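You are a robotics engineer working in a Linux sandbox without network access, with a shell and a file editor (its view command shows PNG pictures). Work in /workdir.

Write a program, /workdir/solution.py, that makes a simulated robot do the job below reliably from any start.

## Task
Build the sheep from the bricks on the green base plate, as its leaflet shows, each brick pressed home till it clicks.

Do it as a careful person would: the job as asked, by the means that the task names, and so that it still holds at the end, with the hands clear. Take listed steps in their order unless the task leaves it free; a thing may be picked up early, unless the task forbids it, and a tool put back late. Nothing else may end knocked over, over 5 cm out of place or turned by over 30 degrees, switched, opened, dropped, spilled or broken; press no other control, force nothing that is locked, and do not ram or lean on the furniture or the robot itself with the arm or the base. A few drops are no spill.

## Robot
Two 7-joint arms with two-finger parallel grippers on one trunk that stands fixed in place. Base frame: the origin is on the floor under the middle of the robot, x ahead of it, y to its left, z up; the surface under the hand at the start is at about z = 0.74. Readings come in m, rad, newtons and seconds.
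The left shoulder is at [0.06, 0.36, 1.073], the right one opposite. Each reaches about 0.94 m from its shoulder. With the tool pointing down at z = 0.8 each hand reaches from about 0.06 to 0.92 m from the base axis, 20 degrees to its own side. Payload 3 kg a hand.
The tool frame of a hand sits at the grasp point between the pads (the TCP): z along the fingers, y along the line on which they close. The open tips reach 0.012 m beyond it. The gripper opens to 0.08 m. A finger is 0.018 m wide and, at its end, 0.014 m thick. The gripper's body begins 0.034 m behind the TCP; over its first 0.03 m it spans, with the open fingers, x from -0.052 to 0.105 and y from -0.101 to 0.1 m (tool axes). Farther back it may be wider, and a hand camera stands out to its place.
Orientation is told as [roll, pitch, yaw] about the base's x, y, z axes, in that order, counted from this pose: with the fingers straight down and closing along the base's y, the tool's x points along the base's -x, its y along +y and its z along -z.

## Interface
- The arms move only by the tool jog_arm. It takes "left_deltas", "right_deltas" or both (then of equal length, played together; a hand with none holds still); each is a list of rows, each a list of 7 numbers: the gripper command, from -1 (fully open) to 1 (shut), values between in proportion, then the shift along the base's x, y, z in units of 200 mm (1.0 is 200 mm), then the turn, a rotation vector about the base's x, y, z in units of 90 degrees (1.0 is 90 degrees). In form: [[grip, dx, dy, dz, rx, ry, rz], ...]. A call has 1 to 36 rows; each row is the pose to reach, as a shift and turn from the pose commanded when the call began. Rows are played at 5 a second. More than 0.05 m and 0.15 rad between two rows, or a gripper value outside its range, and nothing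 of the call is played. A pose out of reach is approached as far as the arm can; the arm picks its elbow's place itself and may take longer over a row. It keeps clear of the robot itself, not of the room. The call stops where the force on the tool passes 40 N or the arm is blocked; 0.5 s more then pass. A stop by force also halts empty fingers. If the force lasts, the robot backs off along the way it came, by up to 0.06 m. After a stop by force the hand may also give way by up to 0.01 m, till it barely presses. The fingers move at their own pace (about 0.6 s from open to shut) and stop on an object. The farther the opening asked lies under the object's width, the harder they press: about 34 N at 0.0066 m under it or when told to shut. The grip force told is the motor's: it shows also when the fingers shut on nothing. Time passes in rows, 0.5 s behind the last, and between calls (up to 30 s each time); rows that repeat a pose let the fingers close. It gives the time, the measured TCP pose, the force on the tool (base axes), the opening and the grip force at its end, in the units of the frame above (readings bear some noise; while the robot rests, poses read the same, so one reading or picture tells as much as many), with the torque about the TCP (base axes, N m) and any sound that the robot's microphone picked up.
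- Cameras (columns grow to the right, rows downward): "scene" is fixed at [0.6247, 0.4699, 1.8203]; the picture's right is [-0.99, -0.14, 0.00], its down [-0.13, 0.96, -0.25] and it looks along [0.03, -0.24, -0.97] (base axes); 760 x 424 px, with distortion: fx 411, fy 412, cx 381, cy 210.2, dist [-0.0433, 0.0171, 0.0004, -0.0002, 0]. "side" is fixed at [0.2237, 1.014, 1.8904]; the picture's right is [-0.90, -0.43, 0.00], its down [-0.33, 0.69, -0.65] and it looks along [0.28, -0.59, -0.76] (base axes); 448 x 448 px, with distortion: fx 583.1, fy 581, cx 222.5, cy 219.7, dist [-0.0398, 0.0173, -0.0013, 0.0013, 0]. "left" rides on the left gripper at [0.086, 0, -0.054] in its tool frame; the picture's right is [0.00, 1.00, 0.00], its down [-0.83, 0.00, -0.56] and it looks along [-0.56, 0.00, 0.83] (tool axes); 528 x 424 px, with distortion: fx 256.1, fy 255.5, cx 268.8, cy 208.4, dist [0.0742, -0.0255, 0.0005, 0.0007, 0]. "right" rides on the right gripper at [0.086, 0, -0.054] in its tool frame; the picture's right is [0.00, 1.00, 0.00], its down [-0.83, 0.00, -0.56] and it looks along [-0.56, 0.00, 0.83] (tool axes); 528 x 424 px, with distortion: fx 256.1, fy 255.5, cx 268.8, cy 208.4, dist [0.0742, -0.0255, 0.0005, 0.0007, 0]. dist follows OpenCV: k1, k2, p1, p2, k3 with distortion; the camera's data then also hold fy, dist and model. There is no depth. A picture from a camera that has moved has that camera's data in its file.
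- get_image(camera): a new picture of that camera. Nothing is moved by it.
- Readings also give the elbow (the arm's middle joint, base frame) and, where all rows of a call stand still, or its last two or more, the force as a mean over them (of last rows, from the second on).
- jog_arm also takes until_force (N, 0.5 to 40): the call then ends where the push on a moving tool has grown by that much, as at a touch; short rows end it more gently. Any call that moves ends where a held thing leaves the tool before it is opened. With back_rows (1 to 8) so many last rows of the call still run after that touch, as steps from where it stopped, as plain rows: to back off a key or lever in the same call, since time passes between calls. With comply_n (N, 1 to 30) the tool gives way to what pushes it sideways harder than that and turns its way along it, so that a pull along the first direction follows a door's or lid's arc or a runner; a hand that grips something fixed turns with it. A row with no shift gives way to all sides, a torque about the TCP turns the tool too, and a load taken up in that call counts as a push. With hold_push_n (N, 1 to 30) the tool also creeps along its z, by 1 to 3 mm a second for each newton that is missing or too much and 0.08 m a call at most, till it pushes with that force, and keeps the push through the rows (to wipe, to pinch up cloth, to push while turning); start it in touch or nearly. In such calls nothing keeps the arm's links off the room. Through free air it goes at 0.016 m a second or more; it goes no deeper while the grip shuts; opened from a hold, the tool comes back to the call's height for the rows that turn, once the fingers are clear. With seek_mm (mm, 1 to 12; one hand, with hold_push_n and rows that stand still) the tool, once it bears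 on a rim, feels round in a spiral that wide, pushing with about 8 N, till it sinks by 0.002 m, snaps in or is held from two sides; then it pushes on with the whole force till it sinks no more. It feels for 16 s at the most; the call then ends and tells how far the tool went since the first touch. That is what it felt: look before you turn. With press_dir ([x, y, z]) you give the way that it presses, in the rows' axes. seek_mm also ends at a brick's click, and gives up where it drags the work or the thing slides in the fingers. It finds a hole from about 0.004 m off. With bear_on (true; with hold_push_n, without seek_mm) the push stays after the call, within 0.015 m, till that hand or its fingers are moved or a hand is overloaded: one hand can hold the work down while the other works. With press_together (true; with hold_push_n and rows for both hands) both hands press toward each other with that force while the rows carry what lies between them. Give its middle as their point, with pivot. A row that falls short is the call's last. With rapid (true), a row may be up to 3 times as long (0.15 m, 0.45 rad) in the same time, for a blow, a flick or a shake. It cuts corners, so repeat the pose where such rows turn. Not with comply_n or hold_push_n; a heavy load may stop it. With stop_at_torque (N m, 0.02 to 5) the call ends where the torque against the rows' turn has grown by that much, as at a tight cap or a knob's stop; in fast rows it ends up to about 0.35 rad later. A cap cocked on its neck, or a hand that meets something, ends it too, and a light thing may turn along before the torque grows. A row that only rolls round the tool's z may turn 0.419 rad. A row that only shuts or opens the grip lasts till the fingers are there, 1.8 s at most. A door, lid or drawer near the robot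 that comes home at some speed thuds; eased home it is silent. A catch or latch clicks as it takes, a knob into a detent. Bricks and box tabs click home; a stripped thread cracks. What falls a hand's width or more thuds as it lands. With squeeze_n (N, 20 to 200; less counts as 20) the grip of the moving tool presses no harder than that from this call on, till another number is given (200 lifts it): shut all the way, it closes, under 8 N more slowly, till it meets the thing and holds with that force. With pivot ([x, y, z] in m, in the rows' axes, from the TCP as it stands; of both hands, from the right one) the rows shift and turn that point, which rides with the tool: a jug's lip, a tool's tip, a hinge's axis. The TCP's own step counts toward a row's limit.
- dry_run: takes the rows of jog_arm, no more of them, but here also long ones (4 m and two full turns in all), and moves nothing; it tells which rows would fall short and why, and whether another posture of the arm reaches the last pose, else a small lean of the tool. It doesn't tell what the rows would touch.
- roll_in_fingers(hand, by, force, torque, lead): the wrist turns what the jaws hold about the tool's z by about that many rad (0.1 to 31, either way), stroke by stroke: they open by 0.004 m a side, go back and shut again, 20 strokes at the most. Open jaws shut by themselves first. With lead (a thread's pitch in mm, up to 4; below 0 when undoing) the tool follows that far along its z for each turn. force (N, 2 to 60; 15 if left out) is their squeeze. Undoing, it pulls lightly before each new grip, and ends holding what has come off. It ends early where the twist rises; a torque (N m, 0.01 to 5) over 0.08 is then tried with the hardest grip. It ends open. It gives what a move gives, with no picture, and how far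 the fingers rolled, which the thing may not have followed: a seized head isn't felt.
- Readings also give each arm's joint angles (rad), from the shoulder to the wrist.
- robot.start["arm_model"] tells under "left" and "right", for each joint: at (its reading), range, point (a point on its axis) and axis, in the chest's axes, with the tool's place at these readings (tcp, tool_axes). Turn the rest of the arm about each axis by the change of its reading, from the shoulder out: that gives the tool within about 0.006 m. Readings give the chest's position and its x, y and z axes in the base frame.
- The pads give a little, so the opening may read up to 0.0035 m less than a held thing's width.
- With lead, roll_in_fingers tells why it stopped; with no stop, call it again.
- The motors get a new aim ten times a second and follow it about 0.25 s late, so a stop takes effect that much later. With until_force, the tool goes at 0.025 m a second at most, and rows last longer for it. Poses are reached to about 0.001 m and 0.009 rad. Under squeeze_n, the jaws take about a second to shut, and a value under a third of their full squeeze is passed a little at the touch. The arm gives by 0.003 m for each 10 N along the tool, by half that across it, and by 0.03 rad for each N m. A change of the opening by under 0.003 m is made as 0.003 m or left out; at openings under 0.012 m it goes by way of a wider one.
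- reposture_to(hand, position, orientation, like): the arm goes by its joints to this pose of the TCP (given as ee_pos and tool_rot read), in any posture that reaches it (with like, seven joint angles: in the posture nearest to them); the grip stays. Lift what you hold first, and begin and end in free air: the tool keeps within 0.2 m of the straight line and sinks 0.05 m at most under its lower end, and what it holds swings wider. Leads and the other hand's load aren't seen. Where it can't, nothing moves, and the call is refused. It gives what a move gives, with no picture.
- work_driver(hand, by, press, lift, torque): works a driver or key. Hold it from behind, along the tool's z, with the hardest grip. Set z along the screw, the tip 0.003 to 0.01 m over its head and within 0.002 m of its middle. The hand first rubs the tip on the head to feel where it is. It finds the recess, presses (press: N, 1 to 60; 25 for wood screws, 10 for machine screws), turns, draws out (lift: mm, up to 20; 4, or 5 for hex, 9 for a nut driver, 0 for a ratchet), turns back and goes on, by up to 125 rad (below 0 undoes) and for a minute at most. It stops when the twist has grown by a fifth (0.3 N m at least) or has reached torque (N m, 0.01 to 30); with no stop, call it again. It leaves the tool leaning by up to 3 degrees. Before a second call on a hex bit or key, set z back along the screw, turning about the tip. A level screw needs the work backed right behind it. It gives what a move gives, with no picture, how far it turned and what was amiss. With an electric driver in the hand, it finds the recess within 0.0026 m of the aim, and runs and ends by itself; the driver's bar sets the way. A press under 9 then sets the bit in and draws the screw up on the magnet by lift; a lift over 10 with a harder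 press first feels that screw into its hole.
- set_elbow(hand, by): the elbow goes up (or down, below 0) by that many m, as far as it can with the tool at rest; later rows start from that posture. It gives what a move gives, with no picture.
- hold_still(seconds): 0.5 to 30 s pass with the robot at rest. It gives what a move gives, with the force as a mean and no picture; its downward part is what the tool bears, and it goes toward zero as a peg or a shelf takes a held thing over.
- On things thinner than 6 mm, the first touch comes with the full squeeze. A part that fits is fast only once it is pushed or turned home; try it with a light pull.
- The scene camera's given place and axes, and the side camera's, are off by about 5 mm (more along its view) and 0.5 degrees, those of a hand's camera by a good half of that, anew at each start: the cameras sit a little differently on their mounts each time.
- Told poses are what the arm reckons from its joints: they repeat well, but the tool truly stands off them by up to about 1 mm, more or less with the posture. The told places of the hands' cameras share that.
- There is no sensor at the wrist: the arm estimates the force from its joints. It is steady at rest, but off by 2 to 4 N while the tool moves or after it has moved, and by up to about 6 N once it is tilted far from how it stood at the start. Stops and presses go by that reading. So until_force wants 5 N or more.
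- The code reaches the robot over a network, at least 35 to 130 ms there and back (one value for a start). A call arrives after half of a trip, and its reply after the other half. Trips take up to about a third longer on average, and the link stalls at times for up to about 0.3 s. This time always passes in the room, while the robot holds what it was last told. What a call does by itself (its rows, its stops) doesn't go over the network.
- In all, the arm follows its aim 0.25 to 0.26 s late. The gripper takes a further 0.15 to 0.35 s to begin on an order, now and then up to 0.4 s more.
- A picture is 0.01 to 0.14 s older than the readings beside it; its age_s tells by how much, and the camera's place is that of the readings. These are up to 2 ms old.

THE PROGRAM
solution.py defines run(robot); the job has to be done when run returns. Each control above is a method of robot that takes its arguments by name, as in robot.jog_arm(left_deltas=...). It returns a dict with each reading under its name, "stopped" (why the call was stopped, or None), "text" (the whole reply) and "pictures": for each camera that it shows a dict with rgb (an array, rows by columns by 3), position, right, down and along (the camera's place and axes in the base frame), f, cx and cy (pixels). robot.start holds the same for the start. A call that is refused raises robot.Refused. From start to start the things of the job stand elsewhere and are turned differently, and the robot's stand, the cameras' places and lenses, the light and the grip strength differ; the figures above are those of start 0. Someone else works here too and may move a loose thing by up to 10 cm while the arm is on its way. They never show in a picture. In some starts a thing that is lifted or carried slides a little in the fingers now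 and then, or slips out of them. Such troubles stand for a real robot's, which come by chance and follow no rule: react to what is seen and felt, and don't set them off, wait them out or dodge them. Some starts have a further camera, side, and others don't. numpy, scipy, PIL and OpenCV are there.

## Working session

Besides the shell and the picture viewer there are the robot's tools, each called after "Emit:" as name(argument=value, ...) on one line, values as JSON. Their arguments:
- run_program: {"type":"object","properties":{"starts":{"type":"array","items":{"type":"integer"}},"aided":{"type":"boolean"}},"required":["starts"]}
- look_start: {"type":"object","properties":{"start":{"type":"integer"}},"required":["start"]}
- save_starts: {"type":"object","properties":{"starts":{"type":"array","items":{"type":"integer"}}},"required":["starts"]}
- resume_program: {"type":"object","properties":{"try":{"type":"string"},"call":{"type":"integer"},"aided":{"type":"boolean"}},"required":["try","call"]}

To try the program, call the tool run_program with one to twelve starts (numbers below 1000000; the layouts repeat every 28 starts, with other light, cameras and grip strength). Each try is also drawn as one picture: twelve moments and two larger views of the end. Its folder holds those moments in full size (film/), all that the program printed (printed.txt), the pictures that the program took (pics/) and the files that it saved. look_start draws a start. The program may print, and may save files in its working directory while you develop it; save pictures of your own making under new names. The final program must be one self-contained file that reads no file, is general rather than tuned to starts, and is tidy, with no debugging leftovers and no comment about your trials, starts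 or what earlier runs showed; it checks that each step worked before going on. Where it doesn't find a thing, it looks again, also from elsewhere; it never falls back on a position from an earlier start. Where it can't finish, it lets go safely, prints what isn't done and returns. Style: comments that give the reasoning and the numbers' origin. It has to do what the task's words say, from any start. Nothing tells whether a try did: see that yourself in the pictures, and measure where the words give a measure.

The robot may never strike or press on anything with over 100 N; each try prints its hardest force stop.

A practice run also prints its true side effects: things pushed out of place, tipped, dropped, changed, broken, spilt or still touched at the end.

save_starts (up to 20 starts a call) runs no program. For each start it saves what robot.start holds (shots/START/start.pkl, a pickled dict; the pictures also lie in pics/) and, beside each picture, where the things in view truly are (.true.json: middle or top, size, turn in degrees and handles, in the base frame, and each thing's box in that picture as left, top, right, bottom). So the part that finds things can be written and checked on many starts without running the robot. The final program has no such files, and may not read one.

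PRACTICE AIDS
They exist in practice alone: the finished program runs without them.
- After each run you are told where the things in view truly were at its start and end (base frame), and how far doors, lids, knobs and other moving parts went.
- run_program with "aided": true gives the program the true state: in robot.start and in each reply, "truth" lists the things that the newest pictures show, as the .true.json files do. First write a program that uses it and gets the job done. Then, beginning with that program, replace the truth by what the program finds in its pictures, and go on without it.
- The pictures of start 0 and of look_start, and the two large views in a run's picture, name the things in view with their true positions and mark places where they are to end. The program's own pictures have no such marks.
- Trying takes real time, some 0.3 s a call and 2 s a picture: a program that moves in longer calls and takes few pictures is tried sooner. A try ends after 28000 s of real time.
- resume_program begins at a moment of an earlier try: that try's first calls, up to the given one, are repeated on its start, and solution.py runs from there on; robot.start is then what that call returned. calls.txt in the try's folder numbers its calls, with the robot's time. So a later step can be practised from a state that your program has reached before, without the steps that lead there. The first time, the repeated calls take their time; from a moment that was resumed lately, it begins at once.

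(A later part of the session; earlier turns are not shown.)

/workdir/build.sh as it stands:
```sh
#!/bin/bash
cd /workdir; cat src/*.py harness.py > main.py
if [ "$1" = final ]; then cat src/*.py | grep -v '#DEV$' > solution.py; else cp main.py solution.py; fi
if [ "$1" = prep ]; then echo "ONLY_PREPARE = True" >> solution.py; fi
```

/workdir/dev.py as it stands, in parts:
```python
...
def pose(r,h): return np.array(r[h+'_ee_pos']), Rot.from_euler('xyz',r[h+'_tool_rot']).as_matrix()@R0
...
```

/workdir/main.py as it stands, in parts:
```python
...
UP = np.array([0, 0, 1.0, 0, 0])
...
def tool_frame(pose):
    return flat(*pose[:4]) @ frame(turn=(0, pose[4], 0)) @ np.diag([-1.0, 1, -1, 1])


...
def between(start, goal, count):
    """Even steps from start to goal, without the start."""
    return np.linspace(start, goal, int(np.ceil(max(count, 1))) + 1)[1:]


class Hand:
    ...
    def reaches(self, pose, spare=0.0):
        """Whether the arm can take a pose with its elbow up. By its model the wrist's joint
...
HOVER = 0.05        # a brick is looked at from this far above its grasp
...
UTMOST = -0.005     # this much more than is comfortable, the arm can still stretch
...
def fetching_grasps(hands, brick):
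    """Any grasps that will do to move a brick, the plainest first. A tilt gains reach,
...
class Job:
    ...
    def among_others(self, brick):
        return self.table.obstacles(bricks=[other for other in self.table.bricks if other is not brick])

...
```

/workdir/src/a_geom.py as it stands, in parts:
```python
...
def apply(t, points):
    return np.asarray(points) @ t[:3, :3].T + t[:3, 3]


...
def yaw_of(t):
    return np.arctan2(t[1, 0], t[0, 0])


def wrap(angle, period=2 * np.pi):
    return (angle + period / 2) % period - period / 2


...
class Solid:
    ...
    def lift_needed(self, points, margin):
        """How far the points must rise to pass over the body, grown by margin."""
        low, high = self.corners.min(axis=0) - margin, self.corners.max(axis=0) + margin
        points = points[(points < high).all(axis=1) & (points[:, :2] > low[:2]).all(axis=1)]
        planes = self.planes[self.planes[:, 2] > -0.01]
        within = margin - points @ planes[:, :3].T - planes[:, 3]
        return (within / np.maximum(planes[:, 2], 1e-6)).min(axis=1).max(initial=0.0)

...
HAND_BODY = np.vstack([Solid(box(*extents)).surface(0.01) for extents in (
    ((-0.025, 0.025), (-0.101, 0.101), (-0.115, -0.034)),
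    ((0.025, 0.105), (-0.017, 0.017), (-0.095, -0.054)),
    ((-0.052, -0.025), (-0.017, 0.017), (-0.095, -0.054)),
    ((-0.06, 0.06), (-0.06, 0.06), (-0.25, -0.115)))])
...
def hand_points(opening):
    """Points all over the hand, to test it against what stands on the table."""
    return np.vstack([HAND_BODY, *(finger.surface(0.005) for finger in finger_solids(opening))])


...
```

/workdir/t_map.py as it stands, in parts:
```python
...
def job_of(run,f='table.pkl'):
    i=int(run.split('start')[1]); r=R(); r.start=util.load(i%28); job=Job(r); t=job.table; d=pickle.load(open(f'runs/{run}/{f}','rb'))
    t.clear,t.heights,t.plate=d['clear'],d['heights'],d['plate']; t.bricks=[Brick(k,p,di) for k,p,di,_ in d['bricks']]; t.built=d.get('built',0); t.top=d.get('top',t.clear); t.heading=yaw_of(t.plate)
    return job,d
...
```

```bash
cd /workdir && cat src/g_job.py; cat harness.py
```

```text
# ----------------------------------------------------------------------------
# The job
# ----------------------------------------------------------------------------

HIGH = TABLE + 0.31  # from here the fingertips pass over the cards, 0.27 m high
HARDEST = 32         # newtons for a press; the arm stops by itself at 40
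TRIES = 12           # for each brick; righting a fallen one takes up to four of them
HOME = 0.0016        # a brick this near its seat is home; unclicked, it stands 2.7 mm higher or more


def resting_pose(hand):
    """High up at the hand's own side, out of the other's way."""
    return hand.from_polar([0.42, 0.55 * np.sign(hand.shoulder[1]), HIGH, 0, 0])


def search_offsets(grasps):
    """Where to try a brick, in the tool's x and y: at its seat as seen, and then all
    round. Studs catch it within 0.8 mm; the ring widens with each new grasp."""
    angles = np.pi * (grasps / 4 + np.array([0, 1, 0.5, 1.5]))
    return np.vstack([(0, 0), (0.0008 + 0.0004 * (grasps % 4)) * np.c_[np.cos(angles), np.sin(angles)]])


def check_hold(view, hand):
    """See that the brick still sits in the jaws as it was picked, or has merely slid
    straight up or down. The sight of it on the table was surer than one from so
    aslant, so only such a slide is taken over from this picture."""
    shape = hand.load.shape
    # Counted about the grasp point, in the tool's axes.
    model = shape.model.moved(hand.held)
    edges = view.edges_of(model, view.tool)
    spread = [0.0015, 0.0004, 0.0006, 0.004, 0.012, 0.06 if shape.form == "round" else 0.004]
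    slides = np.array([raised(view.tool, height) for height in np.arange(-0.011, 0.005, 0.0003)])
    swivels = np.array([view.tool @ frame((x, 0, z), (0, pitch, 0)) for x, z, pitch in itertools.product(
        steps_within(0.008, 0.0007), steps_within(0.008, 0.0007), steps_within(0.3, 0.03))])
    slide = best_pose(view, edges, slides)
    still, slid_down, swivelled = (fit_in_space([view], model, pose, spread)[1]
                                   for pose in (view.tool, slide, best_pose(view, edges, swivels)))
    trace('held', round(still, 2), 'slid', round(slid_down, 2), round(1000 * (slide - view.tool)[2, 3], 1), 'swivel', round(swivelled, 2), six(inverse(view.tool) @ best_pose(view, edges, swivels)))  #DEV
    if max(still, slid_down) < max(POOR_FIT, 0.75 * swivelled):
        raise Snag(f"the {hand.load.name} doesn't sit right in the fingers")
    # The camera's own error can feign a slide of 1 mm.
    if slid_down > still + 0.05 and abs(slide[2, 3] - view.tool[2, 3]) > 0.0012:
        hand.held = inverse(view.tool) @ slide @ hand.held


class Job:
    def __init__(self, robot):
        # The hand that does the building comes first.
        self.hands = [Hand(robot, "left"), Hand(robot, "right")]
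        self.active, self.table = self.hands[0], Table()
        self.fallen = None  # the Lost of a brick that has yet to be found and righted
        self.grasps = dict.fromkeys(SHEEP, 0)

    @property
    def builder(self):
        return self.hands[0]

    # -- Getting about -------------------------------------------------------

    def go(self, hand, goal):
        """Rise, cross over everything, and come down to a pose."""
        if hand.tangled:
            trace('untangle')  #DEV
            hand.untangle(resting_pose(hand))
        try:
            way = route(hand, self.table, goal)
            if way[0, 2] > hand.aim[2] + 0.001:
                hand.move(way[0], 0.02)
            hand.sweep(way[1:])
            if way[-1, 2] > goal[2] + 0.0001:
                hand.move(goal, 0.02)
        except OutOfReach:
            hand.unreached.append(hand.unwound(goal))
            raise

    def rest(self, hand):
        if np.linalg.norm(resting_pose(hand)[:3] - hand.pose[:3]) > 0.01:
            self.go(hand, resting_pose(hand))

    def travel(self, hand, goal):
        self.rest(self.hands[1 - self.hands.index(hand)])
        self.active = hand
        self.go(hand, goal)

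    # -- Looking round -------------------------------------------------------

    def look_from(self, hand, pose):
        self.travel(hand, pose)
        view = hand.look()
        self.table.absorb(view)
        trace_table(self.table)  #DEV
        return view

    def looker(self, spot, within):
        """The hand in use if the spot is within its range, else the nearer one."""
        if self.active.load or np.linalg.norm((spot - self.active.shoulder)[:2]) < within:
            return self.active
        return min(self.hands, key=lambda hand: np.linalg.norm(spot - hand.shoulder))

    def look_at(self, spot, distance):
        hand = self.looker(spot, 0.95)
        return self.look_from(hand, vantage(hand, self.table, np.array([*spot[:2], TABLE]), distance))

    def survey(self, nearer=0.0):
        """Views of the whole table, by turns straight down and a little ahead."""
        for row, y in enumerate((-0.27, 0.66, 0.36, 0.06)):
            hand = min(self.hands, key=lambda hand: abs(y - hand.shoulder[1]))
            if hand is self.active or not self.active.load:
                for x, tilt in ((0.58, 0.6), (0.68, 0.26))[::1 if row % 2 else -1]:
                    yield self.look_from(hand, np.array([x - nearer, y * (1 - nearer), HIGH, 0, tilt]))

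    def inspect(self, distance):
        """Look closer at each brick that was seen from farther off than this allows."""
        visited = []
        while far := [brick for brick in self.table.bricks if brick.distance > 1.35 * distance
                      and all(np.linalg.norm(brick.place - place) > 0.02 for place in visited)]:
            brick = max(far, key=lambda brick: brick.place[1])
            visited.append(brick.place)
            group = [other.place for other in far if np.linalg.norm(other.place - brick.place) < 0.7 * distance]
            self.look_at(np.mean(group, axis=0), distance)
            brick.doubtful = True

    def locate_plate(self):
        table = self.table
        if table.plate is not None:
            for distance in (0.3, 0.4):
                if table.seek_plate(self.look_at(table.plate[:3, 3], distance)):
                    return
        if not any(table.seek_plate(view) for nearer in (0, 0.1) for view in self.survey(nearer)):
            raise Snag("the base plate can't be found")

    def loose(self, step):
        """The loose bricks of a step's kind; if none is known, it is looked for."""
        def known():
            return [brick for brick in self.table.bricks
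                    if brick.kind == step.kind and not (brick.doubtful or brick.stray)]

        if not known():
            self.inspect(0.22)
        if not known():
            any(known() for nearer in (0.1, 0) for _ in self.survey(nearer))
        if not known():
            # It may have been taken for another.
            self.inspect(0.15)
        if not known():
            raise Lost(step, None)
        return sorted(known(), key=lambda brick: np.linalg.norm(brick.place - self.table.plate[:3, 3]))

    def prepare(self):
        list(self.survey())
        self.locate_plate()
        self.inspect(0.22)
        self.choose_heading()

    def choose_heading(self):
        """The bare plate can be taken either way round. The way is chosen that keeps the
        last brick's awkward seat best within reach, also if the plate gets shifted."""
        table = self.table
        hand = min(self.hands, key=lambda hand: np.linalg.norm(table.plate[:3, 3] - hand.shoulder))

        def ease(plate):
            return sum(np.sqrt(len(seating_poses(hand, table, slid(plate, x, y, 0), SHEEP[-1])))
                       for x, y in itertools.product((-0.08, -0.03, 0, 0.03, 0.08), repeat=2))

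        table.plate = max(table.plate, slid(table.plate, 0, 0, np.pi), key=ease)
        table.heading = yaw_of(table.plate)

    def choose_builder(self, step):
        """Of the hands that get to the seat, the nearer builds. Its camera is calibrated on the plate."""
        table = self.table
        self.hands.sort(key=lambda hand: (not seating_poses(hand, table, table.plate, step),
                                          np.linalg.norm(table.plate[:3, 3] - hand.shoulder)))
        hand, model = self.builder, BUILT[table.built]
        if not hand.levelled:
            height = model.studs[:, 2].max() + 0.068
            poses = [pose_of(table.plate @ tool_frame([0, 0, height, yaw, 0])) for yaw in (0, np.pi)]
            hand.asked_opening = FULL_OPENING
            self.travel(hand, min(poses, key=lambda pose: abs(hand.polar(pose)[3])))
            view = hand.look()
            table.track_plate(view)
            before = hand.mount  #DEV
            hand.mount, hand.levelled = level_mount(view, hand.opening, model, table.plate), True
            trace('levelled', six(hand.mount @ inverse(before)))  #DEV

    # -- Picking up and laying down ------------------------------------------

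    def among_others(self, brick):
        return self.table.obstacles(bricks=[other for other in self.table.bricks if other is not brick])

    def direct_grasp(self, brick, step):
        return first_possible(direct_grasps(self.builder, self.table, brick, step), self.among_others(brick))

    def fetching_grasp(self, brick, _step):
        return first_possible(fetching_grasps(self.hands, brick), self.among_others(brick))

    def hover(self, brick, step, choose):
        """Go over a brick and look at it from there, till the grasp that choose gives
        for it is right below the hand. Gives that grasp."""
        table, grasp = self.table, choose(brick, step)
        for _ in range(3):
            hand = grasp.hand
            trace('pick', step.name, hand.side, grasp.pose.round(3), 'opening', grasp.opening)  #DEV
            hand.asked_opening = FULL_OPENING
            view = self.look_from(hand, grasp.pose + HOVER * UP)
            brick = next((new for new in table.bricks if new.kind == brick.kind and new.overlaps(brick)), brick)
            pose, quality = fit_on_table(view, brick.shape.model, brick.pose)
            trace('hover', round(quality, 2), brick in table.bricks)  #DEV
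            if brick not in table.bricks or quality < GOOD_FIT:
                brick.doubtful = True
                raise Snag(f"the {step.name} isn't where it was")
            table.bricks.remove(brick)
            brick = Brick(brick.kind, pose, np.linalg.norm(brick.place - view.eye))
            table.bricks.append(brick)
            grasp = choose(brick, step)
            if not grasp:
                break
            if grasp.hand is hand and is_near(grasp.pose + HOVER * UP, hand.pose, 0.012, 0.2):
                return grasp
        raise Snag(f"no grasp will do for the {step.name}")

    def pick(self, grasp, step):
        """From above a grasp, go down and take its brick."""
        hand = grasp.hand
        hand.move(grasp.pose + 0.035 * UP)
        hand.set_opening(grasp.opening)
        self.table.bricks.remove(grasp.brick)
        arrived = hand.lower(grasp.pose)
        if arrived:
            hand.set_opening(0)
        trace_hand(hand, 'shut')  #DEV
        # The pads give by about 1 mm. Jaws set askew may jam on the corners, which holds as well.
        if not (arrived and (hand.opening > EMPTY if grasp.askew else abs(hand.opening - grasp.width) < 0.004)):
            hand.let_go(grasp.opening)
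            raise Lost(step, grasp.brick.place)
        hand.load, hand.held = step, squared(step.shape, inverse(hand.tool) @ grasp.lying)
        self.fallen = None

    def lay_down(self, hand):
        """Lay the held brick on a free spot, from where it can go onto its seat."""
        step = hand.load
        pose, laid = laying_pose(hand, *resting_place(hand, self.builder, self.table))
        trace('lay down', pose.round(3), 'stray' * bool(laid.stray))  #DEV
        self.travel(hand, pose + 0.03 * UP)
        hand.lower(pose)
        trace_hand(hand, 'laid')  #DEV
        hand.let_go(hand.opening + 2 * JAW_ROOM)
        if laid.stray:
            raise Lost(step, laid.place)
        self.table.bricks.append(Brick(step.kind, flat(*laid.pose[:2, 3], TABLE, yaw_of(laid.pose)), 0.25))

    def shift(self, brick, step):
        """Move a brick to a better place; tells whether it could be got at."""
        if not self.fetching_grasp(brick, step):
            return False
        self.pick(self.hover(brick, step, self.fetching_grasp), step)
        self.lay_down(self.active)
        return True

    def make_room(self):
        """Move the bricks that the growing sheep would shut in, while they can be got at."""
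        table = self.table
        for brick in list(table.bricks):
            last = next((later for later in SHEEP[:table.built:-1] if later.kind == brick.kind), None)
            near = np.linalg.norm(brick.place - table.plate[:3, 3]) < 0.25
            if last and near and brick in table.bricks and not (brick.doubtful or brick.stray):
                grasps = direct_grasps(self.builder, table, brick, last)
                if not first_possible(grasps, table.obstacles(SHEEP.index(last), [])):
                    self.shift(brick, last)

    def take(self, step):
        """Get a brick for this step into the builder's hand. One that lies out of reach or
        hemmed in is first moved, or else its nearest neighbour is."""
        for _ in range(4):
            bricks = self.loose(step)
            for brick in bricks:
                if self.direct_grasp(brick, step):
                    return self.pick(self.hover(brick, step, self.direct_grasp), step)
            gaps = {other: np.linalg.norm(other.place - bricks[0].place) for other in self.table.bricks}
            near = sorted((other for other in gaps if gaps[other] < 0.12 and not other.stray), key=gaps.get)
            uses = {later.kind: later for later in SHEEP[self.table.built:][::-1]}
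            if not any(self.shift(brick, uses[brick.kind]) for brick in bricks + near if brick.kind in uses):
                break
        # A nearer look may show more room than was thought.
        self.look_at(bricks[0].place, 0.16)
        raise Snag(f"the {step.name} can't be got at")

    # -- Building ------------------------------------------------------------

    def sight_seat(self, step):
        """From one picture, the builder's pose that would have its brick home."""
        hand = self.builder
        view = hand.look()
        check_hold(view, hand)
        self.table.track_plate(view)
        seat = self.table.plate @ step.seat
        trace('sight', six(inverse(seat) @ view.tool @ hand.held), truth_rel(step))  #DEV
        return hand.unwound(pose_bringing(hand.held, seat))

    def press(self, home, limit):
        """Press down from just over the studs till it clicks, or up to a force."""
        hand = self.builder
        hand.sounds, unloaded = [], hand.force
        outward = np.array([*(home[:2] - hand.shoulder[:2]) / hand.polar(home)[0], 0, 0, 0])
        with contextlib.suppress(Stopped):
< truncated lines 307-320 >
..._hand(hand, 'eased', home)  #DEV

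    def caught(self, step):
        """Whether the studs hold the brick though it isn't home. Lifting it would then
        lift the light base plate too; so it is only nudged, to see if the plate follows."""
        hand, table = self.builder, self.table
        start, model = hand.pose, BUILT[table.built]
        nudge = 0.004 * table.plate[:2, :3] @ (step.aside if step.aside.any() else (0, 1, 0))
        table.track_plate(hand.look())
        hand.move(start + (0, 0, 0.0015, 0, 0))
        hand.move(start + (*nudge, 0.0015, 0, 0), 0.002)
        view = hand.look()
        plate, _ = fit_on_table(view, model, table.plate, 0.006, 0.05, view.carried)
        followed = (plate @ step.seat - table.plate @ step.seat)[:2, 3] @ nudge / (nudge @ nudge)
        trace('caught', round(followed, 2), truth_rel(step))  #DEV
        table.plate = plate
        return followed > 0.5

    def push_on(self, step, home):
        """Push the held brick onto its studs; tells whether they have taken it."""
        hand = self.builder
        # Each stud takes about 2.8 N.
        for limit in (min(12 + 3 * len(step.studs_under(BUILT[self.table.built].studs)), HARDEST), HARDEST):
            self.press(home, limit)
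            if hand.sounds:
                return True
            if not self.caught(step):
                return False
            home = np.array([*hand.pose[:2], *home[2:]])
        return True

    def tamp(self, step):
        """Press a brick that sits on its seat home with the shut fingers; tells if it is."""
        hand, table = self.builder, self.table
        x, y, z = apply(step.seat, step.shape.model.studs.mean(axis=0))
        poses = [pose_of(table.plate @ tool_frame([x, y, z + STUD_HEIGHT + tip_depth(tilt), yaw, tilt]))
                 for yaw, tilt in (grip[3:] for grip in seating_grips(step))]
        home = hand.unwound(min(poses, key=lambda pose: (
            not hand.reaches(pose), abs(hand.polar(pose) - hand.polar(hand.pose))[3:].sum())))
        hand.asked_opening = 0
        self.travel(hand, home + 0.03 * UP)
        hand.set_opening(0)
        hand.lower(home + 0.007 * UP)
        self.press(home, HARDEST)
        done = "click" in hand.sounds or hand.pose[2] - home[2] < HOME
        trace('tamp', done, truth_rel(step))  #DEV
        hand.move(hand.aim + 0.04 * UP, 0.01)
        return done

    def seat(self, step):
        """Put the held brick on its seat, press it home and let go."""
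        hand, table = self.builder, self.table
        top = BUILT[table.built].studs[:, 2].max() + STUD_HEIGHT
        above = (max(top - step.seat[2, 3], STUD_HEIGHT) + 0.014) * UP
        self.travel(hand, pose_bringing(hand.held, table.plate @ step.seat) + above)
        home = self.sight_seat(step)
        # It passes its neighbour 2 mm off, and closes up only just over the studs.
        aside = np.array([*(0.002 * table.plate[:3, :3] @ step.aside), 0, 0])
        hand.move(home + aside + above - 0.004 * UP)
        self.grasps[step] += 1
        for x, y in search_offsets(self.grasps[step] - 1):
            hand.move(hand.aim + max(home[2] + 0.009 - hand.aim[2], 0) * UP, 0.005)
            hand.move(home + aside + 0.009 * UP, 0.005, until_force=12)
            home = self.sight_seat(step)
            aim = home + (*apply(flat(0, 0, 0, home[3]), (x, y, 0)), 0, 0)
            hand.move(aim + 0.0065 * UP)
            trace_hand(hand, f'over {1000 * x:.1f},{1000 * y:.1f}', home)  #DEV
            if self.push_on(step, aim):
                break
        else:
            raise Snag(f"the {step.name} won't go onto its studs")
        # A pop tells that a joint below has come open, which a push from above shuts again.
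        clicked = set(hand.sounds) == {"click"} and hand.pose[2] - home[2] < HOME
        hand.let_go(hand.opening + JAW_ROOM)
        if not (clicked or self.tamp(step)):
            raise Lost(step, home[:3])
        self.confirm(step)

    def confirm(self, step):
        """Count a brick as built in, unless its seat is seen to be empty."""
        table, view = self.table, self.builder.look()
        brick = Brick(step.kind, table.plate @ step.seat)
        colours, outline = table.colours(view, []), grown(brick.outline(view), -2)
        empty = (outline & (colours.table | colours.masks["green"])).sum() / max(outline.sum(), 1)
        trace('confirm', round(empty, 2), truth_rel(step))  #DEV
        if empty > 0.3:
            raise Lost(step, brick.place)
        table.built += 1
        table.track_plate(view)

    # -- After a mishap ------------------------------------------------------

    def look_round(self, step, spot):
        """The brick of a step as it lies near a spot, seen from all sides; or None."""
        table, hand, views = self.table, self.looker(spot, 0.7), []
        hand.asked_opening = FULL_OPENING
        spot = np.array([*spot[:2], TABLE + 0.02])
        yaws = yaw_of(table.plate) + np.arange(4) * np.pi / 2
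        poses = [vantage(hand, table, spot, 0.25)]
        for yaw in sorted(yaws, key=lambda yaw: hand.polar(np.array([*spot, yaw, 0]))[3]):
            with contextlib.suppress(Snag):
                poses.append(vantage(hand, table, spot, 0.19, [yaw, yaw - 0.4, yaw + 0.4], 0))
        for pose in poses:
            self.travel(hand, pose)
            views.append(hand.look())
        return fallen_brick(views, table, step.kind, spot)

    def likely_spots(self, step, lost_at):
        """Where to look for a fallen brick: near where it was lost, then everywhere."""
        table, bricks, tried = self.table, self.table.bricks, []
        nearby = (self.look_at(lost_at, distance) for distance in (0.3, 0.42) if lost_at is not None)
        for view in itertools.chain(nearby, self.survey()):
            # A brick that has fallen over may be taken for one of another kind.
            table.bricks = bricks
            spots = list(strange_spots(view, table, step.kind))
            trace('strange', np.round(spots, 3).tolist(), 'lost at', lost_at)  #DEV
            if lost_at is not None:
                # From above, it doesn't show against the sheep.
                spots = sorted(spots, key=lambda spot: np.linalg.norm(spot - lost_at)) + [table.plate[:3, 3]]
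            for spot in spots:
                if all(np.linalg.norm((spot - other)[:2]) > 0.04 for other in tried):
                    tried.append(spot)
                    yield spot

    def gather(self):
        """Find the fallen brick. If it sits on its seat, press it home; if it doesn't
        stand on the table, take it and lay it down, which brings it nearer to upright."""
        table, step = self.table, self.fallen.step
        for spot in self.likely_spots(step, self.fallen.spot):
            if brick := self.look_round(step, spot):
                break
        else:
            self.fallen = None
            raise Snag(f"no {step.name} can be found")
        self.fallen.spot = brick.place
        trace('found', step.name, 'stray', brick.stray, six(brick.pose), truth_near(brick))  #DEV
        if step is SHEEP[table.built] and sits_on(brick, table.plate @ step.seat) and self.tamp(step):
            self.fallen = None
            return self.confirm(step)
        table.bricks = [other for other in table.bricks if other.stray or not other.overlaps(brick) or brick.stray] + [brick]
        if not brick.stray:
            self.fallen = None
        elif grasp := self.fetching_grasp(brick, step):
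            trace('pick stray', grasp.hand.side, grasp.pose.round(3), 'opening', grasp.opening)  #DEV
            self.travel(grasp.hand, grasp.pose + HOVER * UP)
            self.pick(grasp, step)
            self.lay_down(grasp.hand)
        else:
            raise Snag(f"the fallen {step.name} can't be got at")

    def recover(self):
        """After a snag: see what has changed, lay down what is held, gather what has fallen."""
        table, hand = self.table, self.active
        bricks = [brick for brick in table.bricks if not brick.stray]
        if not (hand.load or self.fallen):
            self.look_at(hand.pose[:3], 0.3)
        if table.plate_moved or self.fallen or not hand.load:
            self.locate_plate()
        if hand.load:
            self.lay_down(hand)
        elif self.fallen:
            table.bricks = bricks
            self.gather()

    def persist(self, action, *arguments):
        """Do something, starting afresh after each snag."""
        for attempt in range(TRIES):
            try:
                if attempt:
                    self.recover()
                return action(*arguments)
            except Snag as snag:
                trace('SNAG', snag)  #DEV
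                last = snag
                if isinstance(snag, Lost):
                    self.fallen = snag
        raise last

    def add(self, step):
        if self.table.built == SHEEP.index(step):
            trace('=====', self.table.built, step.name)  #DEV
            self.choose_builder(step)
            self.make_room()
            self.take(step)
            self.seat(step)

    def leave(self):
        """Let go of anything held, and take both hands away."""
        for hand in (self.active, *self.hands):
            with contextlib.suppress(Snag):
                if hand.load:
                    self.lay_down(hand)
            with contextlib.suppress(Snag):
                if hand.load:
                    # With no better place for it, it is set down where it is.
                    hand.lower(laying_pose(hand, hand.pose[:3], hand.pose[3])[0])
                    hand.let_go(hand.opening + JAW_ROOM)
                self.rest(hand)


def run(robot):
    job = Job(robot)
    try:
        job.persist(job.prepare)
        for step in SHEEP:
            job.persist(job.add, step)
        print("The sheep is built.")
    except Snag as snag:
        print(f"Giving up: {snag}. Not built in:", ", ".join(step.name for step in SHEEP[job.table.built:]))
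    job.leave()


# ======== dev harness (never in the final file) ========
import pickle, time, traceback
np.set_printoptions(suppress=True, linewidth=250, precision=4)
LOG = None; SPY = None; JOB = None
def trace(*a):
    if LOG: print(f'[{SPY.ncall} v{SPY.npic}]', *a, file=LOG, flush=True)
def six(t): return ' '.join(f'{v*1000:.2f}' for v in t[:3,3])+' | '+' '.join(f'{v*1000:.0f}' for v in rotvec(t))
def trace_hand(h, tag, home=None):
    trace(tag, 'off', ((h.pose-h.aim)*1000).round(1), 'to home', None if home is None else ((h.pose-h.unwound(home))*1000).round(2), 'F', h.force, 'o', h.opening, h.sounds)
def trace_table(t):
    bad=[]
    if SPY and SPY.truth:
        for b in t.bricks:
            x=min(SPY.truth,key=lambda x:np.linalg.norm(x['centre'][:2]-b.place[:2]))
            d=np.linalg.norm(x['centre'][:2]-b.place[:2])
            if d<0.03 and (kind_of(x['name'])!=b.kind or d>0.004): bad.append((b.kind,kind_of(x['name']),float(round(d,3)),float(round(b.distance,2))))
    trace('table', len(t.bricks), 'far', sum(b.distance>0.3 for b in t.bricks), 'doubt', sum(b.doubtful for b in t.bricks), 'plate', None if t.plate is None else t.plate[:2,3].round(3), bad or '')
def truth_rel(step):
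    if not SPY.truth: return ''
    p=[x for x in SPY.truth if 'base plate' in x['name']]; b=[x for x in SPY.truth if kind_of(x['name'])==step.kind]
    if not p or not b: return ''
    P=flat(*p[0]['centre'][:2],TABLE,JOB.table.heading+wrap(np.radians(p[0]['yaw'])-JOB.table.heading,np.pi)); s=(P@step.seat)
    x=min(b,key=lambda x:np.linalg.norm(x['centre']-s[:3,3])); r=apply(inverse(s),x['centre'])-(0,0,(step.shape.height+0.004)/2)
    return f"TRUE {(r*1000).round(0)} tilt {x['tilt']}"
class Spy:
    def __init__(s, robot):
        s.robot, s.start, s.Refused = robot, robot.start, robot.Refused
        s.truth = robot.start.get('truth'); s.npic = 0; s.ncall = 0
    def __getattr__(s, name):
        def call(**kw):
            r = getattr(s.robot, name)(**kw); s.ncall += 1
            if name == 'get_image':
                s.npic += 1; s.truth = r.get('truth')
                pickle.dump(dict(pic=r['pictures'][kw['camera']], truth=r.get('truth'), **getattr(s, 'meta', {})), open(f'v{s.npic:03d}.pkl', 'wb'))
            if name not in ('get_image','dry_run'):
                for h in ('left','right'):
                    if h+'_deltas' in kw or kw.get('hand')==h: print(s.ncall,name[:3],h[0],r[h+'_ee_pos'],r[h+'_tool_rot'],r[h+'_joint angles'],r[h+'_elbow'],file=JLOG,flush=True)
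            if r.get('stopped') or r.get('heard'): trace('reply', r.get('stopped'), r.get('heard'))
            return r
        return call
_look = Hand.look
def look(s):
    s.robot.meta = dict(tool=s.tool, mount=s.mount, opening=s.opening, side=s.side, held=s.held, load=SHEEP.index(s.load) if s.load else None, plate=JOB.table.plate, built=JOB.table.built)
    return _look(s)
Hand.look = look
_init = Job.__init__
def init(s, robot):
    global JOB; JOB = s; _init(s, robot)
Job.__init__ = init
_prepare = Job.prepare
def prepare(s):
    _prepare(s); t=s.table
    pickle.dump(dict(clear=t.clear,heights=t.heights,plate=t.plate,bricks=[(b.kind,b.pose,b.distance,b.doubtful) for b in t.bricks]),open('table.pkl','wb'))
    if ONLY_PREPARE: raise KeyboardInterrupt
Job.prepare = prepare
NAMES={'two-by-two brick':'2x2 brick','two-by-three brick':'2x3 brick','two-by-four brick':'2x4 brick','one-by-two brick':'1x2 brick','two-by-two sloped brick':'slope','round brick':'round brick','two-by-two building plate':'2x2 plate','two-by-four building plate':'2x4 plate','two-by-six building plate':'2x6 plate','one-by-four building plate':'1x4 plate','base plate':'10x6 base plate'}
def kind_of(n):
    c,r=n.split(' ',1); return (c,NAMES.get(r))
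def truth_near(brick):
    b=[x for x in SPY.truth or [] if kind_of(x['name'])==brick.kind]
    if not b: return ''
    x=min(b,key=lambda x:np.linalg.norm(x['centre']-brick.place)); return f"TRUE off {((brick.place-x['centre'])*1000).round(0)} tilt {x['tilt']} mine {np.degrees(np.arccos(np.clip(brick.pose[2,2],-1,1))):.0f}"
_fallen_brick = fallen_brick
def fallen_brick(views, table, kind, spot):
    if SPY:
        pickle.dump(dict(views=list(range(SPY.npic-len(views)+1,SPY.npic+1)),kind=kind,spot=spot,plate=table.plate,built=table.built,clear=table.clear,top=table.top,heights=table.heights,bricks=[(b.kind,b.pose,b.distance,b.doubtful) for b in table.bricks]),open(f'fall{SPY.npic:03d}.pkl','wb'))
    if STOP_AT_FALL: raise KeyboardInterrupt
    return _fallen_brick(views, table, kind, spot)
STOP_AT_FALL = False
ONLY_PREPARE = False
TRIES = 12
_run = run
def run(robot):
    global LOG, SPY, JLOG; JLOG=open('joints.txt','w'); LOG = open('log.txt','w'); SPY = Spy(robot); t0=time.time()
    try: _run(SPY)
    except KeyboardInterrupt: pass
    except Exception: trace(traceback.format_exc()); print(traceback.format_exc()[-300:])
    trace('END', JOB.table.built, 'real', round(time.time()-t0), 'cpu', round(time.process_time()))
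```

```bash
cd /workdir && cat t_hard.py t_far2.py t_map.py; sed -n 300,322p src/g_job.py; cat exp4.py
```

```text
# plan whole builds on the maps of real runs
from t_map import *
import t_plan,glob
for d in sys.argv[1:]:
  for f in sorted(glob.glob(f'runs/{d}*/table.pkl')):
    run=f.split('/')[1]; job,_=job_of(run); t0=time.time(); print(run,*t_plan.sim(job),f'{time.time()-t0:.0f}s',flush=True)
from t_map import *
from t_replay import view_of
run=sys.argv[1]; job,d=job_of(run); xy=np.array(eval(sys.argv[2])); b=min(job.table.bricks,key=lambda b:np.linalg.norm(b.place[:2]-xy)); print(b.kind,b.place,b.distance)
ob=job.among_others(b); G=fetching_grasps(job.hands,b); print(len(G))
for g in G[:8]:
    tool=tool_frame(g.pose); hover=g.pose+HOVER*UP; eye=(tool_frame(hover)@g.hand.mount)[:3,3]
    print(g.hand.side,g.pose.round(3),g.fits,g.hand.reaches(hover),round(b.hull.lift_needed(apply(tool,HAND_BODY),0.002),3),[round(ob.lift_needed(p,0.0015),3) for p in (apply(tool,hand_points(g.opening)),apply(tool_frame(hover),hand_points(0.08)),apply(tool@g.held,b.shape.hull.surface(0.008))+(0,0,0.001),between(b.place+(0,0,0.025),eye,12))])
import glob
V=[view_of(f)[0] for f in sorted(glob.glob(f'runs/{run}/v0[01]*.pkl'))]
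v=min((v for v in V if v.inside(v.project(b.place),30)),key=lambda v:np.linalg.norm(v.eye-b.place))
m=draw(job.table); m=cv2.resize(m,None,fx=424/m.shape[0],fy=424/m.shape[0])
cv2.imwrite('pics/a.png',np.hstack([m,v.image.clip(0,255).astype(np.uint8)[::-1,::-1]])[:,:,::-1])
from main import *
import sys,util
from t_replay import draw
from viz import sheet
class R: pass
def job_of(run,f='table.pkl'):
    i=int(run.split('start')[1]); r=R(); r.start=util.load(i%28); job=Job(r); t=job.table; d=pickle.load(open(f'runs/{run}/{f}','rb'))
    t.clear,t.heights,t.plate=d['clear'],d['heights'],d['plate']; t.bricks=[Brick(k,p,di) for k,p,di,_ in d['bricks']]; t.built=d.get('built',0); t.top=d.get('top',t.clear); t.heading=yaw_of(t.plate)
    return job,d
if __name__=='__main__':
    job,d=job_of(sys.argv[1]); sheet([draw(job.table)],1)
    b=max((b for b in job.table.bricks if b.kind[1]=='2x4 brick'),key=lambda b:b.place[0]); print(b.place,b.distance)
    ob=job.among_others(b)
    for g in fetching_grasps(job.hands,b)[:12]:
        tool=tool_frame(g.pose); hover=g.pose+HOVER*UP; eye=(tool_frame(hover)@g.hand.mount)[:3,3]
        print(g.pose.round(3),g.fits,g.hand.reaches(hover),[round(ob.lift_needed(p,0.0015),3) for p in (apply(tool,hand_points(g.opening)),apply(tool_frame(hover),hand_points(0.08)),apply(tool@g.held,b.shape.hull.surface(0.008))+(0,0,0.001),between(b.place+(0,0,0.025),eye,12))])

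    def press(self, home, limit):
        """Press down from just over the studs till it clicks, or up to a force."""
        hand = self.builder
        hand.sounds, unloaded = [], hand.force
        outward = np.array([*(home[:2] - hand.shoulder[:2]) / hand.polar(home)[0], 0, 0, 0])
        with contextlib.suppress(Stopped):
            hand.move(home + 0.002 * UP, 0.002)
            trace_hand(hand, 'touch', home)  #DEV
            for _ in range(10):
                force, height = hand.force - unloaded, hand.pose[2] - home[2]
                if force[2] > limit or (hand.sounds and height < 0.001) or height < -0.012:
                    break
                # The arm gives 0.4 mm a newton, and bulges outward as it does; so it is
                # drawn in by as much, and yields to what still pushes it sideways.
                depth = np.clip(0.0004 * (limit + 1 - force[2]), 0.001, 0.003)
                hand.move(hand.aim - depth * (UP + 0.3 * outward) + 0.0002 * np.array([*force[:2], 0, 0, 0]))
                trace_hand(hand, 'press', home)  #DEV
        # The push is eased off, but for a trace: a pull could pop a small brick off again.
        hand.move(hand.pose - 0.0003 * UP)
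        trace_hand(hand, 'eased', home)  #DEV

    def caught(self, step):

# injected drops from a half-built state
def drops(robot):
    job=Job(robot); t=job.table; 
    job.persist(job.prepare); rng=np.random.default_rng(int(t.plate[0,3]*100)+SEED)
    for step in SHEEP[:rng.choice(BUILTS)]: job.persist(job.add,step)
    kinds=[s for s in SHEEP[t.built:]]; rng.shuffle(kinds)
    for n,step in enumerate((kinds*3)[:DROPS]):
        trace('##### drop',n,step.name)
        def drop():
            b=job.loose(step)[0]
            if not job.fetching_grasp(b,step): return
            job.pick(job.hover(b,step,job.fetching_grasp),step); h=job.active
            mode=MODES[n%len(MODES)]
            if mode=='table':
                spot,yaw=resting_place(h,job.builder,t); z=rng.uniform(0.06,0.14); pose=np.array([*spot[:2],TABLE+z,h.polar(np.array([*spot,0,0]))[1]+np.pi,rng.uniform(0.9,1.5)])
            else:
                p=apply(t.plate,(rng.uniform(-.07,.07),rng.uniform(-.03,.03),0)); top=BUILT[t.built].studs[:,2].max()
                pose=np.array([*p[:2],TABLE+top+0.04,yaw_of(t.plate)+np.pi*rng.integers(2)+rng.normal(0,.4),0])
                if not h.reaches(pose): pose[3]+=np.pi
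            job.travel(h,pose); h.load=None; h.set_opening(0.08); h.move(h.aim+0.03*UP)
            job.fallen=Lost(step,pose[:3])
        try:
            job.persist(drop)
            def after():
                if job.fallen: raise Snag('begin')
            job.persist(after); trace('##### OK')
        except Snag as e: trace('##### FAILED',e); job.fallen=None
    job.leave()
_run=drops

SEED=0; BUILTS=[1,2,3,5]; DROPS=8; MODES=['table','sheep']
```

```bash
cd /workdir && ./build.sh && python t_far2.py 020_start25 0.9,0.597; python t_far2.py 025_start44 0.86,-0.134 | head -12; cp pics/a.png pics/b.png; python t_far2.py 020_start25 0.9,0.597 >/dev/null
```

```text
('white', '2x4 brick') [0.8997 0.5974 0.7516] 0.24170411420013108
38
left [ 0.884  0.581  0.761 -2.34   0.436] True True 0.0 [np.float64(0.126), np.float64(0.076), 0.0, 0.0]
left [ 0.9    0.597  0.761 -2.34   0.785] True True 0.0 [np.float64(0.144), np.float64(0.094), 0.0, 0.0]
left [ 0.884  0.581  0.761 -2.34   0.611] True True 0.0 [np.float64(0.115), np.float64(0.065), 0.0, 0.0]
left [ 0.9    0.597  0.761 -2.34   0.908] True True 0.0 [np.float64(0.138), np.float64(0.088), 0.0, 0.0]
left [ 0.884  0.581  0.761 -2.34   0.785] True True 0.0 [np.float64(0.112), np.float64(0.062), 0.0, 0.0]
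left [ 0.9    0.597  0.761 -2.479  0.611] True True 0.0 [np.float64(0.134), np.float64(0.084), 0.0, 0.0]
left [ 0.884  0.581  0.761 -2.479  0.436] True True 0.0 [np.float64(0.116), np.float64(0.066), 0.0, 0.0]
left [ 0.9    0.597  0.761 -2.2    0.785] True True 0.0 [np.float64(0.158), np.float64(0.108), 0.0, 0.0]
('yellow', 'round brick') [ 0.8601 -0.1341  0.7516] 0.4814757441484404
819
right [ 0.86  -0.134  0.76   2.821  0.262] True True 0.0 [np.float64(0.033), 0.0, np.float64(0.039), 0.0]
right [ 0.86  -0.134  0.76   3.083  0.262] True True 0.0 [np.float64(0.033), 0.0, np.float64(0.039), 0.0]
right [ 0.86  -0.134  0.76   3.345  0.262] True True 0.0 [np.float64(0.033), 0.0, np.float64(0.039), 0.0]
right [ 0.86  -0.134  0.76   3.607  0.262] True True 0.0 [np.float64(0.033), 0.0, np.float64(0.039), 0.0]
right [ 0.86  -0.134  0.761 -1.891  0.436] True True 0.0 [np.float64(0.034), 0.0, np.float64(0.039), 0.0]
right [ 0.854 -0.135  0.76   3.345  0.262] True True 0.0 [np.float64(0.032), 0.0, np.float64(0.039), 0.0]
right [ 0.867 -0.133  0.76   3.345  0.262] True True 0.0 [np.float64(0.033), 0.0, np.float64(0.039), 0.0]
right [ 0.85  -0.134  0.76   3.083  0.262] True True 0.0 [np.float64(0.032), 0.0, np.float64(0.039), 0.0]
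```

View /workdir/pics/a.png

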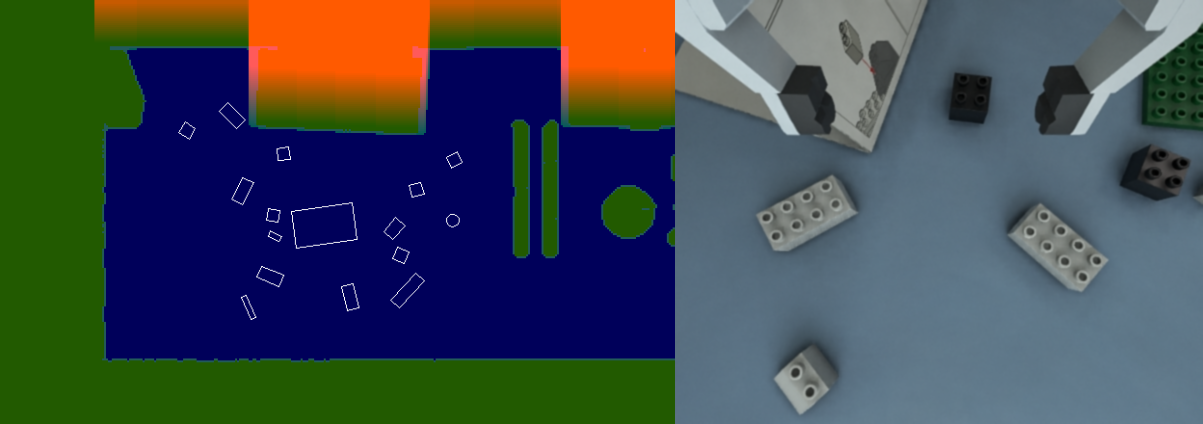

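View /workdir/pics/b.png

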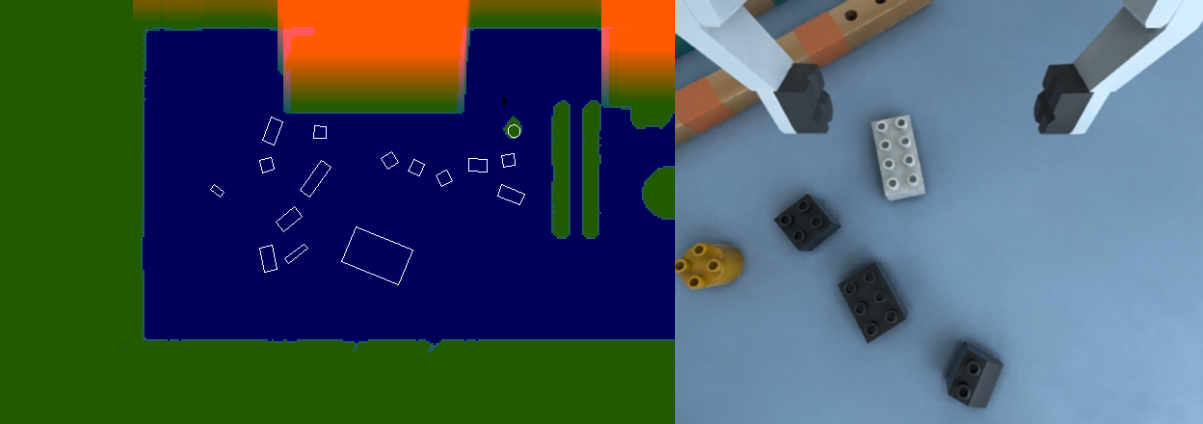

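```bash
cd /workdir && cat > t_far3.py <<'E'
from t_map import *
run=sys.argv[1]; job,d=job_of(run); xy=np.array(eval(sys.argv[2])); b=min(job.table.bricks,key=lambda b:np.linalg.norm(b.place[:2]-xy)); print(b.kind,b.place,b.distance,np.degrees(yaw_of(b.pose)))
ob=job.among_others(b); G=fetching_grasps(job.hands,b); print(len(G))
for g in G[:60]:
    tool=tool_frame(g.pose); hover=g.pose+HOVER*UP; eye=(tool_frame(hover)@g.hand.mount)[:3,3]
    print(g.hand.side,g.pose[:3].round(3),np.degrees(wrap(g.pose[3:]-(np.pi,0))).round(),g.opening,g.fits,g.hand.reaches(hover,UTMOST),round(b.hull.lift_needed(apply(tool,HAND_BODY),0.002),3),[float(round(ob.lift_needed(p,0.0015),3)) for p in (apply(tool,hand_points(g.opening)),apply(tool_frame(hover),hand_points(0.08)),apply(tool@g.held,b.shape.skin)+(0,0,0.001),between(b.place+(0,0,0.025),eye,12))])
E
python t_far3.py 020_start25 0.9,0.597
```

```text
('white', '2x4 brick') [0.8997 0.5974 0.7516] 0.24170411420013108 45.938709947563694
38
left [0.884 0.581 0.761] [46. 25.] 0.039 True True 0.0 [0.126, 0.076, 0.0, 0.0]
left [0.9   0.597 0.761] [46. 45.] 0.039 True True 0.0 [0.144, 0.094, 0.0, 0.0]
left [0.884 0.581 0.761] [46. 35.] 0.039 True True 0.0 [0.115, 0.065, 0.0, 0.0]
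left [0.9   0.597 0.761] [46. 52.] 0.039 True True 0.0 [0.138, 0.088, 0.0, 0.0]
left [0.884 0.581 0.761] [46. 45.] 0.039 True True 0.0 [0.112, 0.062, 0.0, 0.0]
left [0.9   0.597 0.761] [38. 35.] 0.046 True True 0.0 [0.134, 0.084, 0.0, 0.0]
left [0.884 0.581 0.761] [38. 25.] 0.046 True True 0.0 [0.116, 0.066, 0.0, 0.0]
left [0.9   0.597 0.761] [54. 45.] 0.046 True True 0.0 [0.158, 0.108, 0.0, 0.0]
left [0.9   0.597 0.761] [38. 45.] 0.046 True True 0.0 [0.116, 0.066, 0.0, 0.0]
left [0.884 0.581 0.761] [54. 35.] 0.046 True True 0.0 [0.134, 0.084, 0.0, 0.0]
left [0.884 0.581 0.761] [38. 35.] 0.046 True True 0.0 [0.096, 0.055, 0.0, 0.0]
left [0.9   0.597 0.761] [54. 52.] 0.046 True True 0.0 [0.162, 0.112, 0.0, 0.0]
left [0.9   0.597 0.761] [38. 52.] 0.046 True True 0.0 [0.117, 0.067, 0.0, 0.0]
left [0.884 0.581 0.761] [54. 45.] 0.046 True True 0.0 [0.131, 0.081, 0.0, 0.0]
left [0.884 0.581 0.761] [38. 45.] 0.046 True True 0.0 [0.087, 0.053, 0.0, 0.0]
left [0.9   0.597 0.761] [30. 35.] 0.053 True True 0.0 [0.106, 0.056, 0.0, 0.0]
left [0.884 0.581 0.761] [30. 25.] 0.052 True True 0.0 [0.088, 0.049, 0.0, 0.0]
left [0.9   0.597 0.761] [30. 45.] 0.053 True True 0.0 [0.097, 0.056, 0.0, 0.0]
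left [0.884 0.581 0.761] [62. 35.] 0.052 True True 0.0 [0.148, 0.098, 0.0, 0.0]
left [0.884 0.581 0.761] [30. 35.] 0.052 True True 0.0 [0.077, 0.046, 0.0, 0.0]
left [0.9   0.597 0.761] [30. 52.] 0.053 True True 0.0 [0.089, 0.056, 0.0, 0.0]
left [0.884 0.581 0.761] [62. 45.] 0.052 True True 0.0 [0.151, 0.101, 0.0, 0.0]
left [0.884 0.581 0.761] [30. 45.] 0.052 True True 0.0 [0.069, 0.044, 0.0, 0.0]
left [0.9   0.597 0.761] [21. 35.] 0.063 True True 0.0 [0.077, 0.049, 0.0, 0.0]
left [0.884 0.581 0.761] [62. 52.] 0.052 True True 0.0 [0.156, 0.106, 0.0, 0.0]
left [0.884 0.581 0.761] [21. 25.] 0.063 True True 0.0 [0.08, 0.03, 0.0, 0.0]
left [0.9   0.597 0.761] [21. 45.] 0.063 True True 0.0 [0.069, 0.053, 0.0, 0.0]
left [0.884 0.581 0.761] [21. 35.] 0.063 True True 0.0 [0.077, 0.03, 0.0, 0.0]
left [0.9   0.597 0.761] [21. 52.] 0.063 True True 0.0 [0.061, 0.052, 0.0, 0.0]
left [0.884 0.581 0.761] [21. 45.] 0.063 True True 0.0 [0.075, 0.028, 0.0, 0.0]
left [0.884 0.581 0.761] [21. 52.] 0.063 True True 0.0 [0.073, 0.027, 0.0, 0.0]
left [0.9   0.597 0.761] [11. 35.] 0.07 True True 0.0 [0.087, 0.046, 0.0, 0.0]
left [0.884 0.581 0.761] [11. 25.] 0.076 True True 0.0 [0.063, 0.013, 0.0, 0.0]
left [0.9   0.597 0.761] [11. 45.] 0.07 True True 0.0 [0.084, 0.044, 0.0, 0.0]
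left [0.884 0.581 0.761] [11. 35.] 0.076 True True 0.0 [0.068, 0.018, 0.0, 0.0]
left [0.9   0.597 0.761] [11. 52.] 0.07 True True 0.0 [0.083, 0.042, 0.0, 0.0]
left [0.884 0.581 0.761] [11. 45.] 0.076 True True 0.0 [0.065, 0.015, 0.0, 0.0]
left [0.884 0.581 0.761] [11. 52.] 0.076 True True 0.0 [0.064, 0.014, 0.0, 0.0]
```

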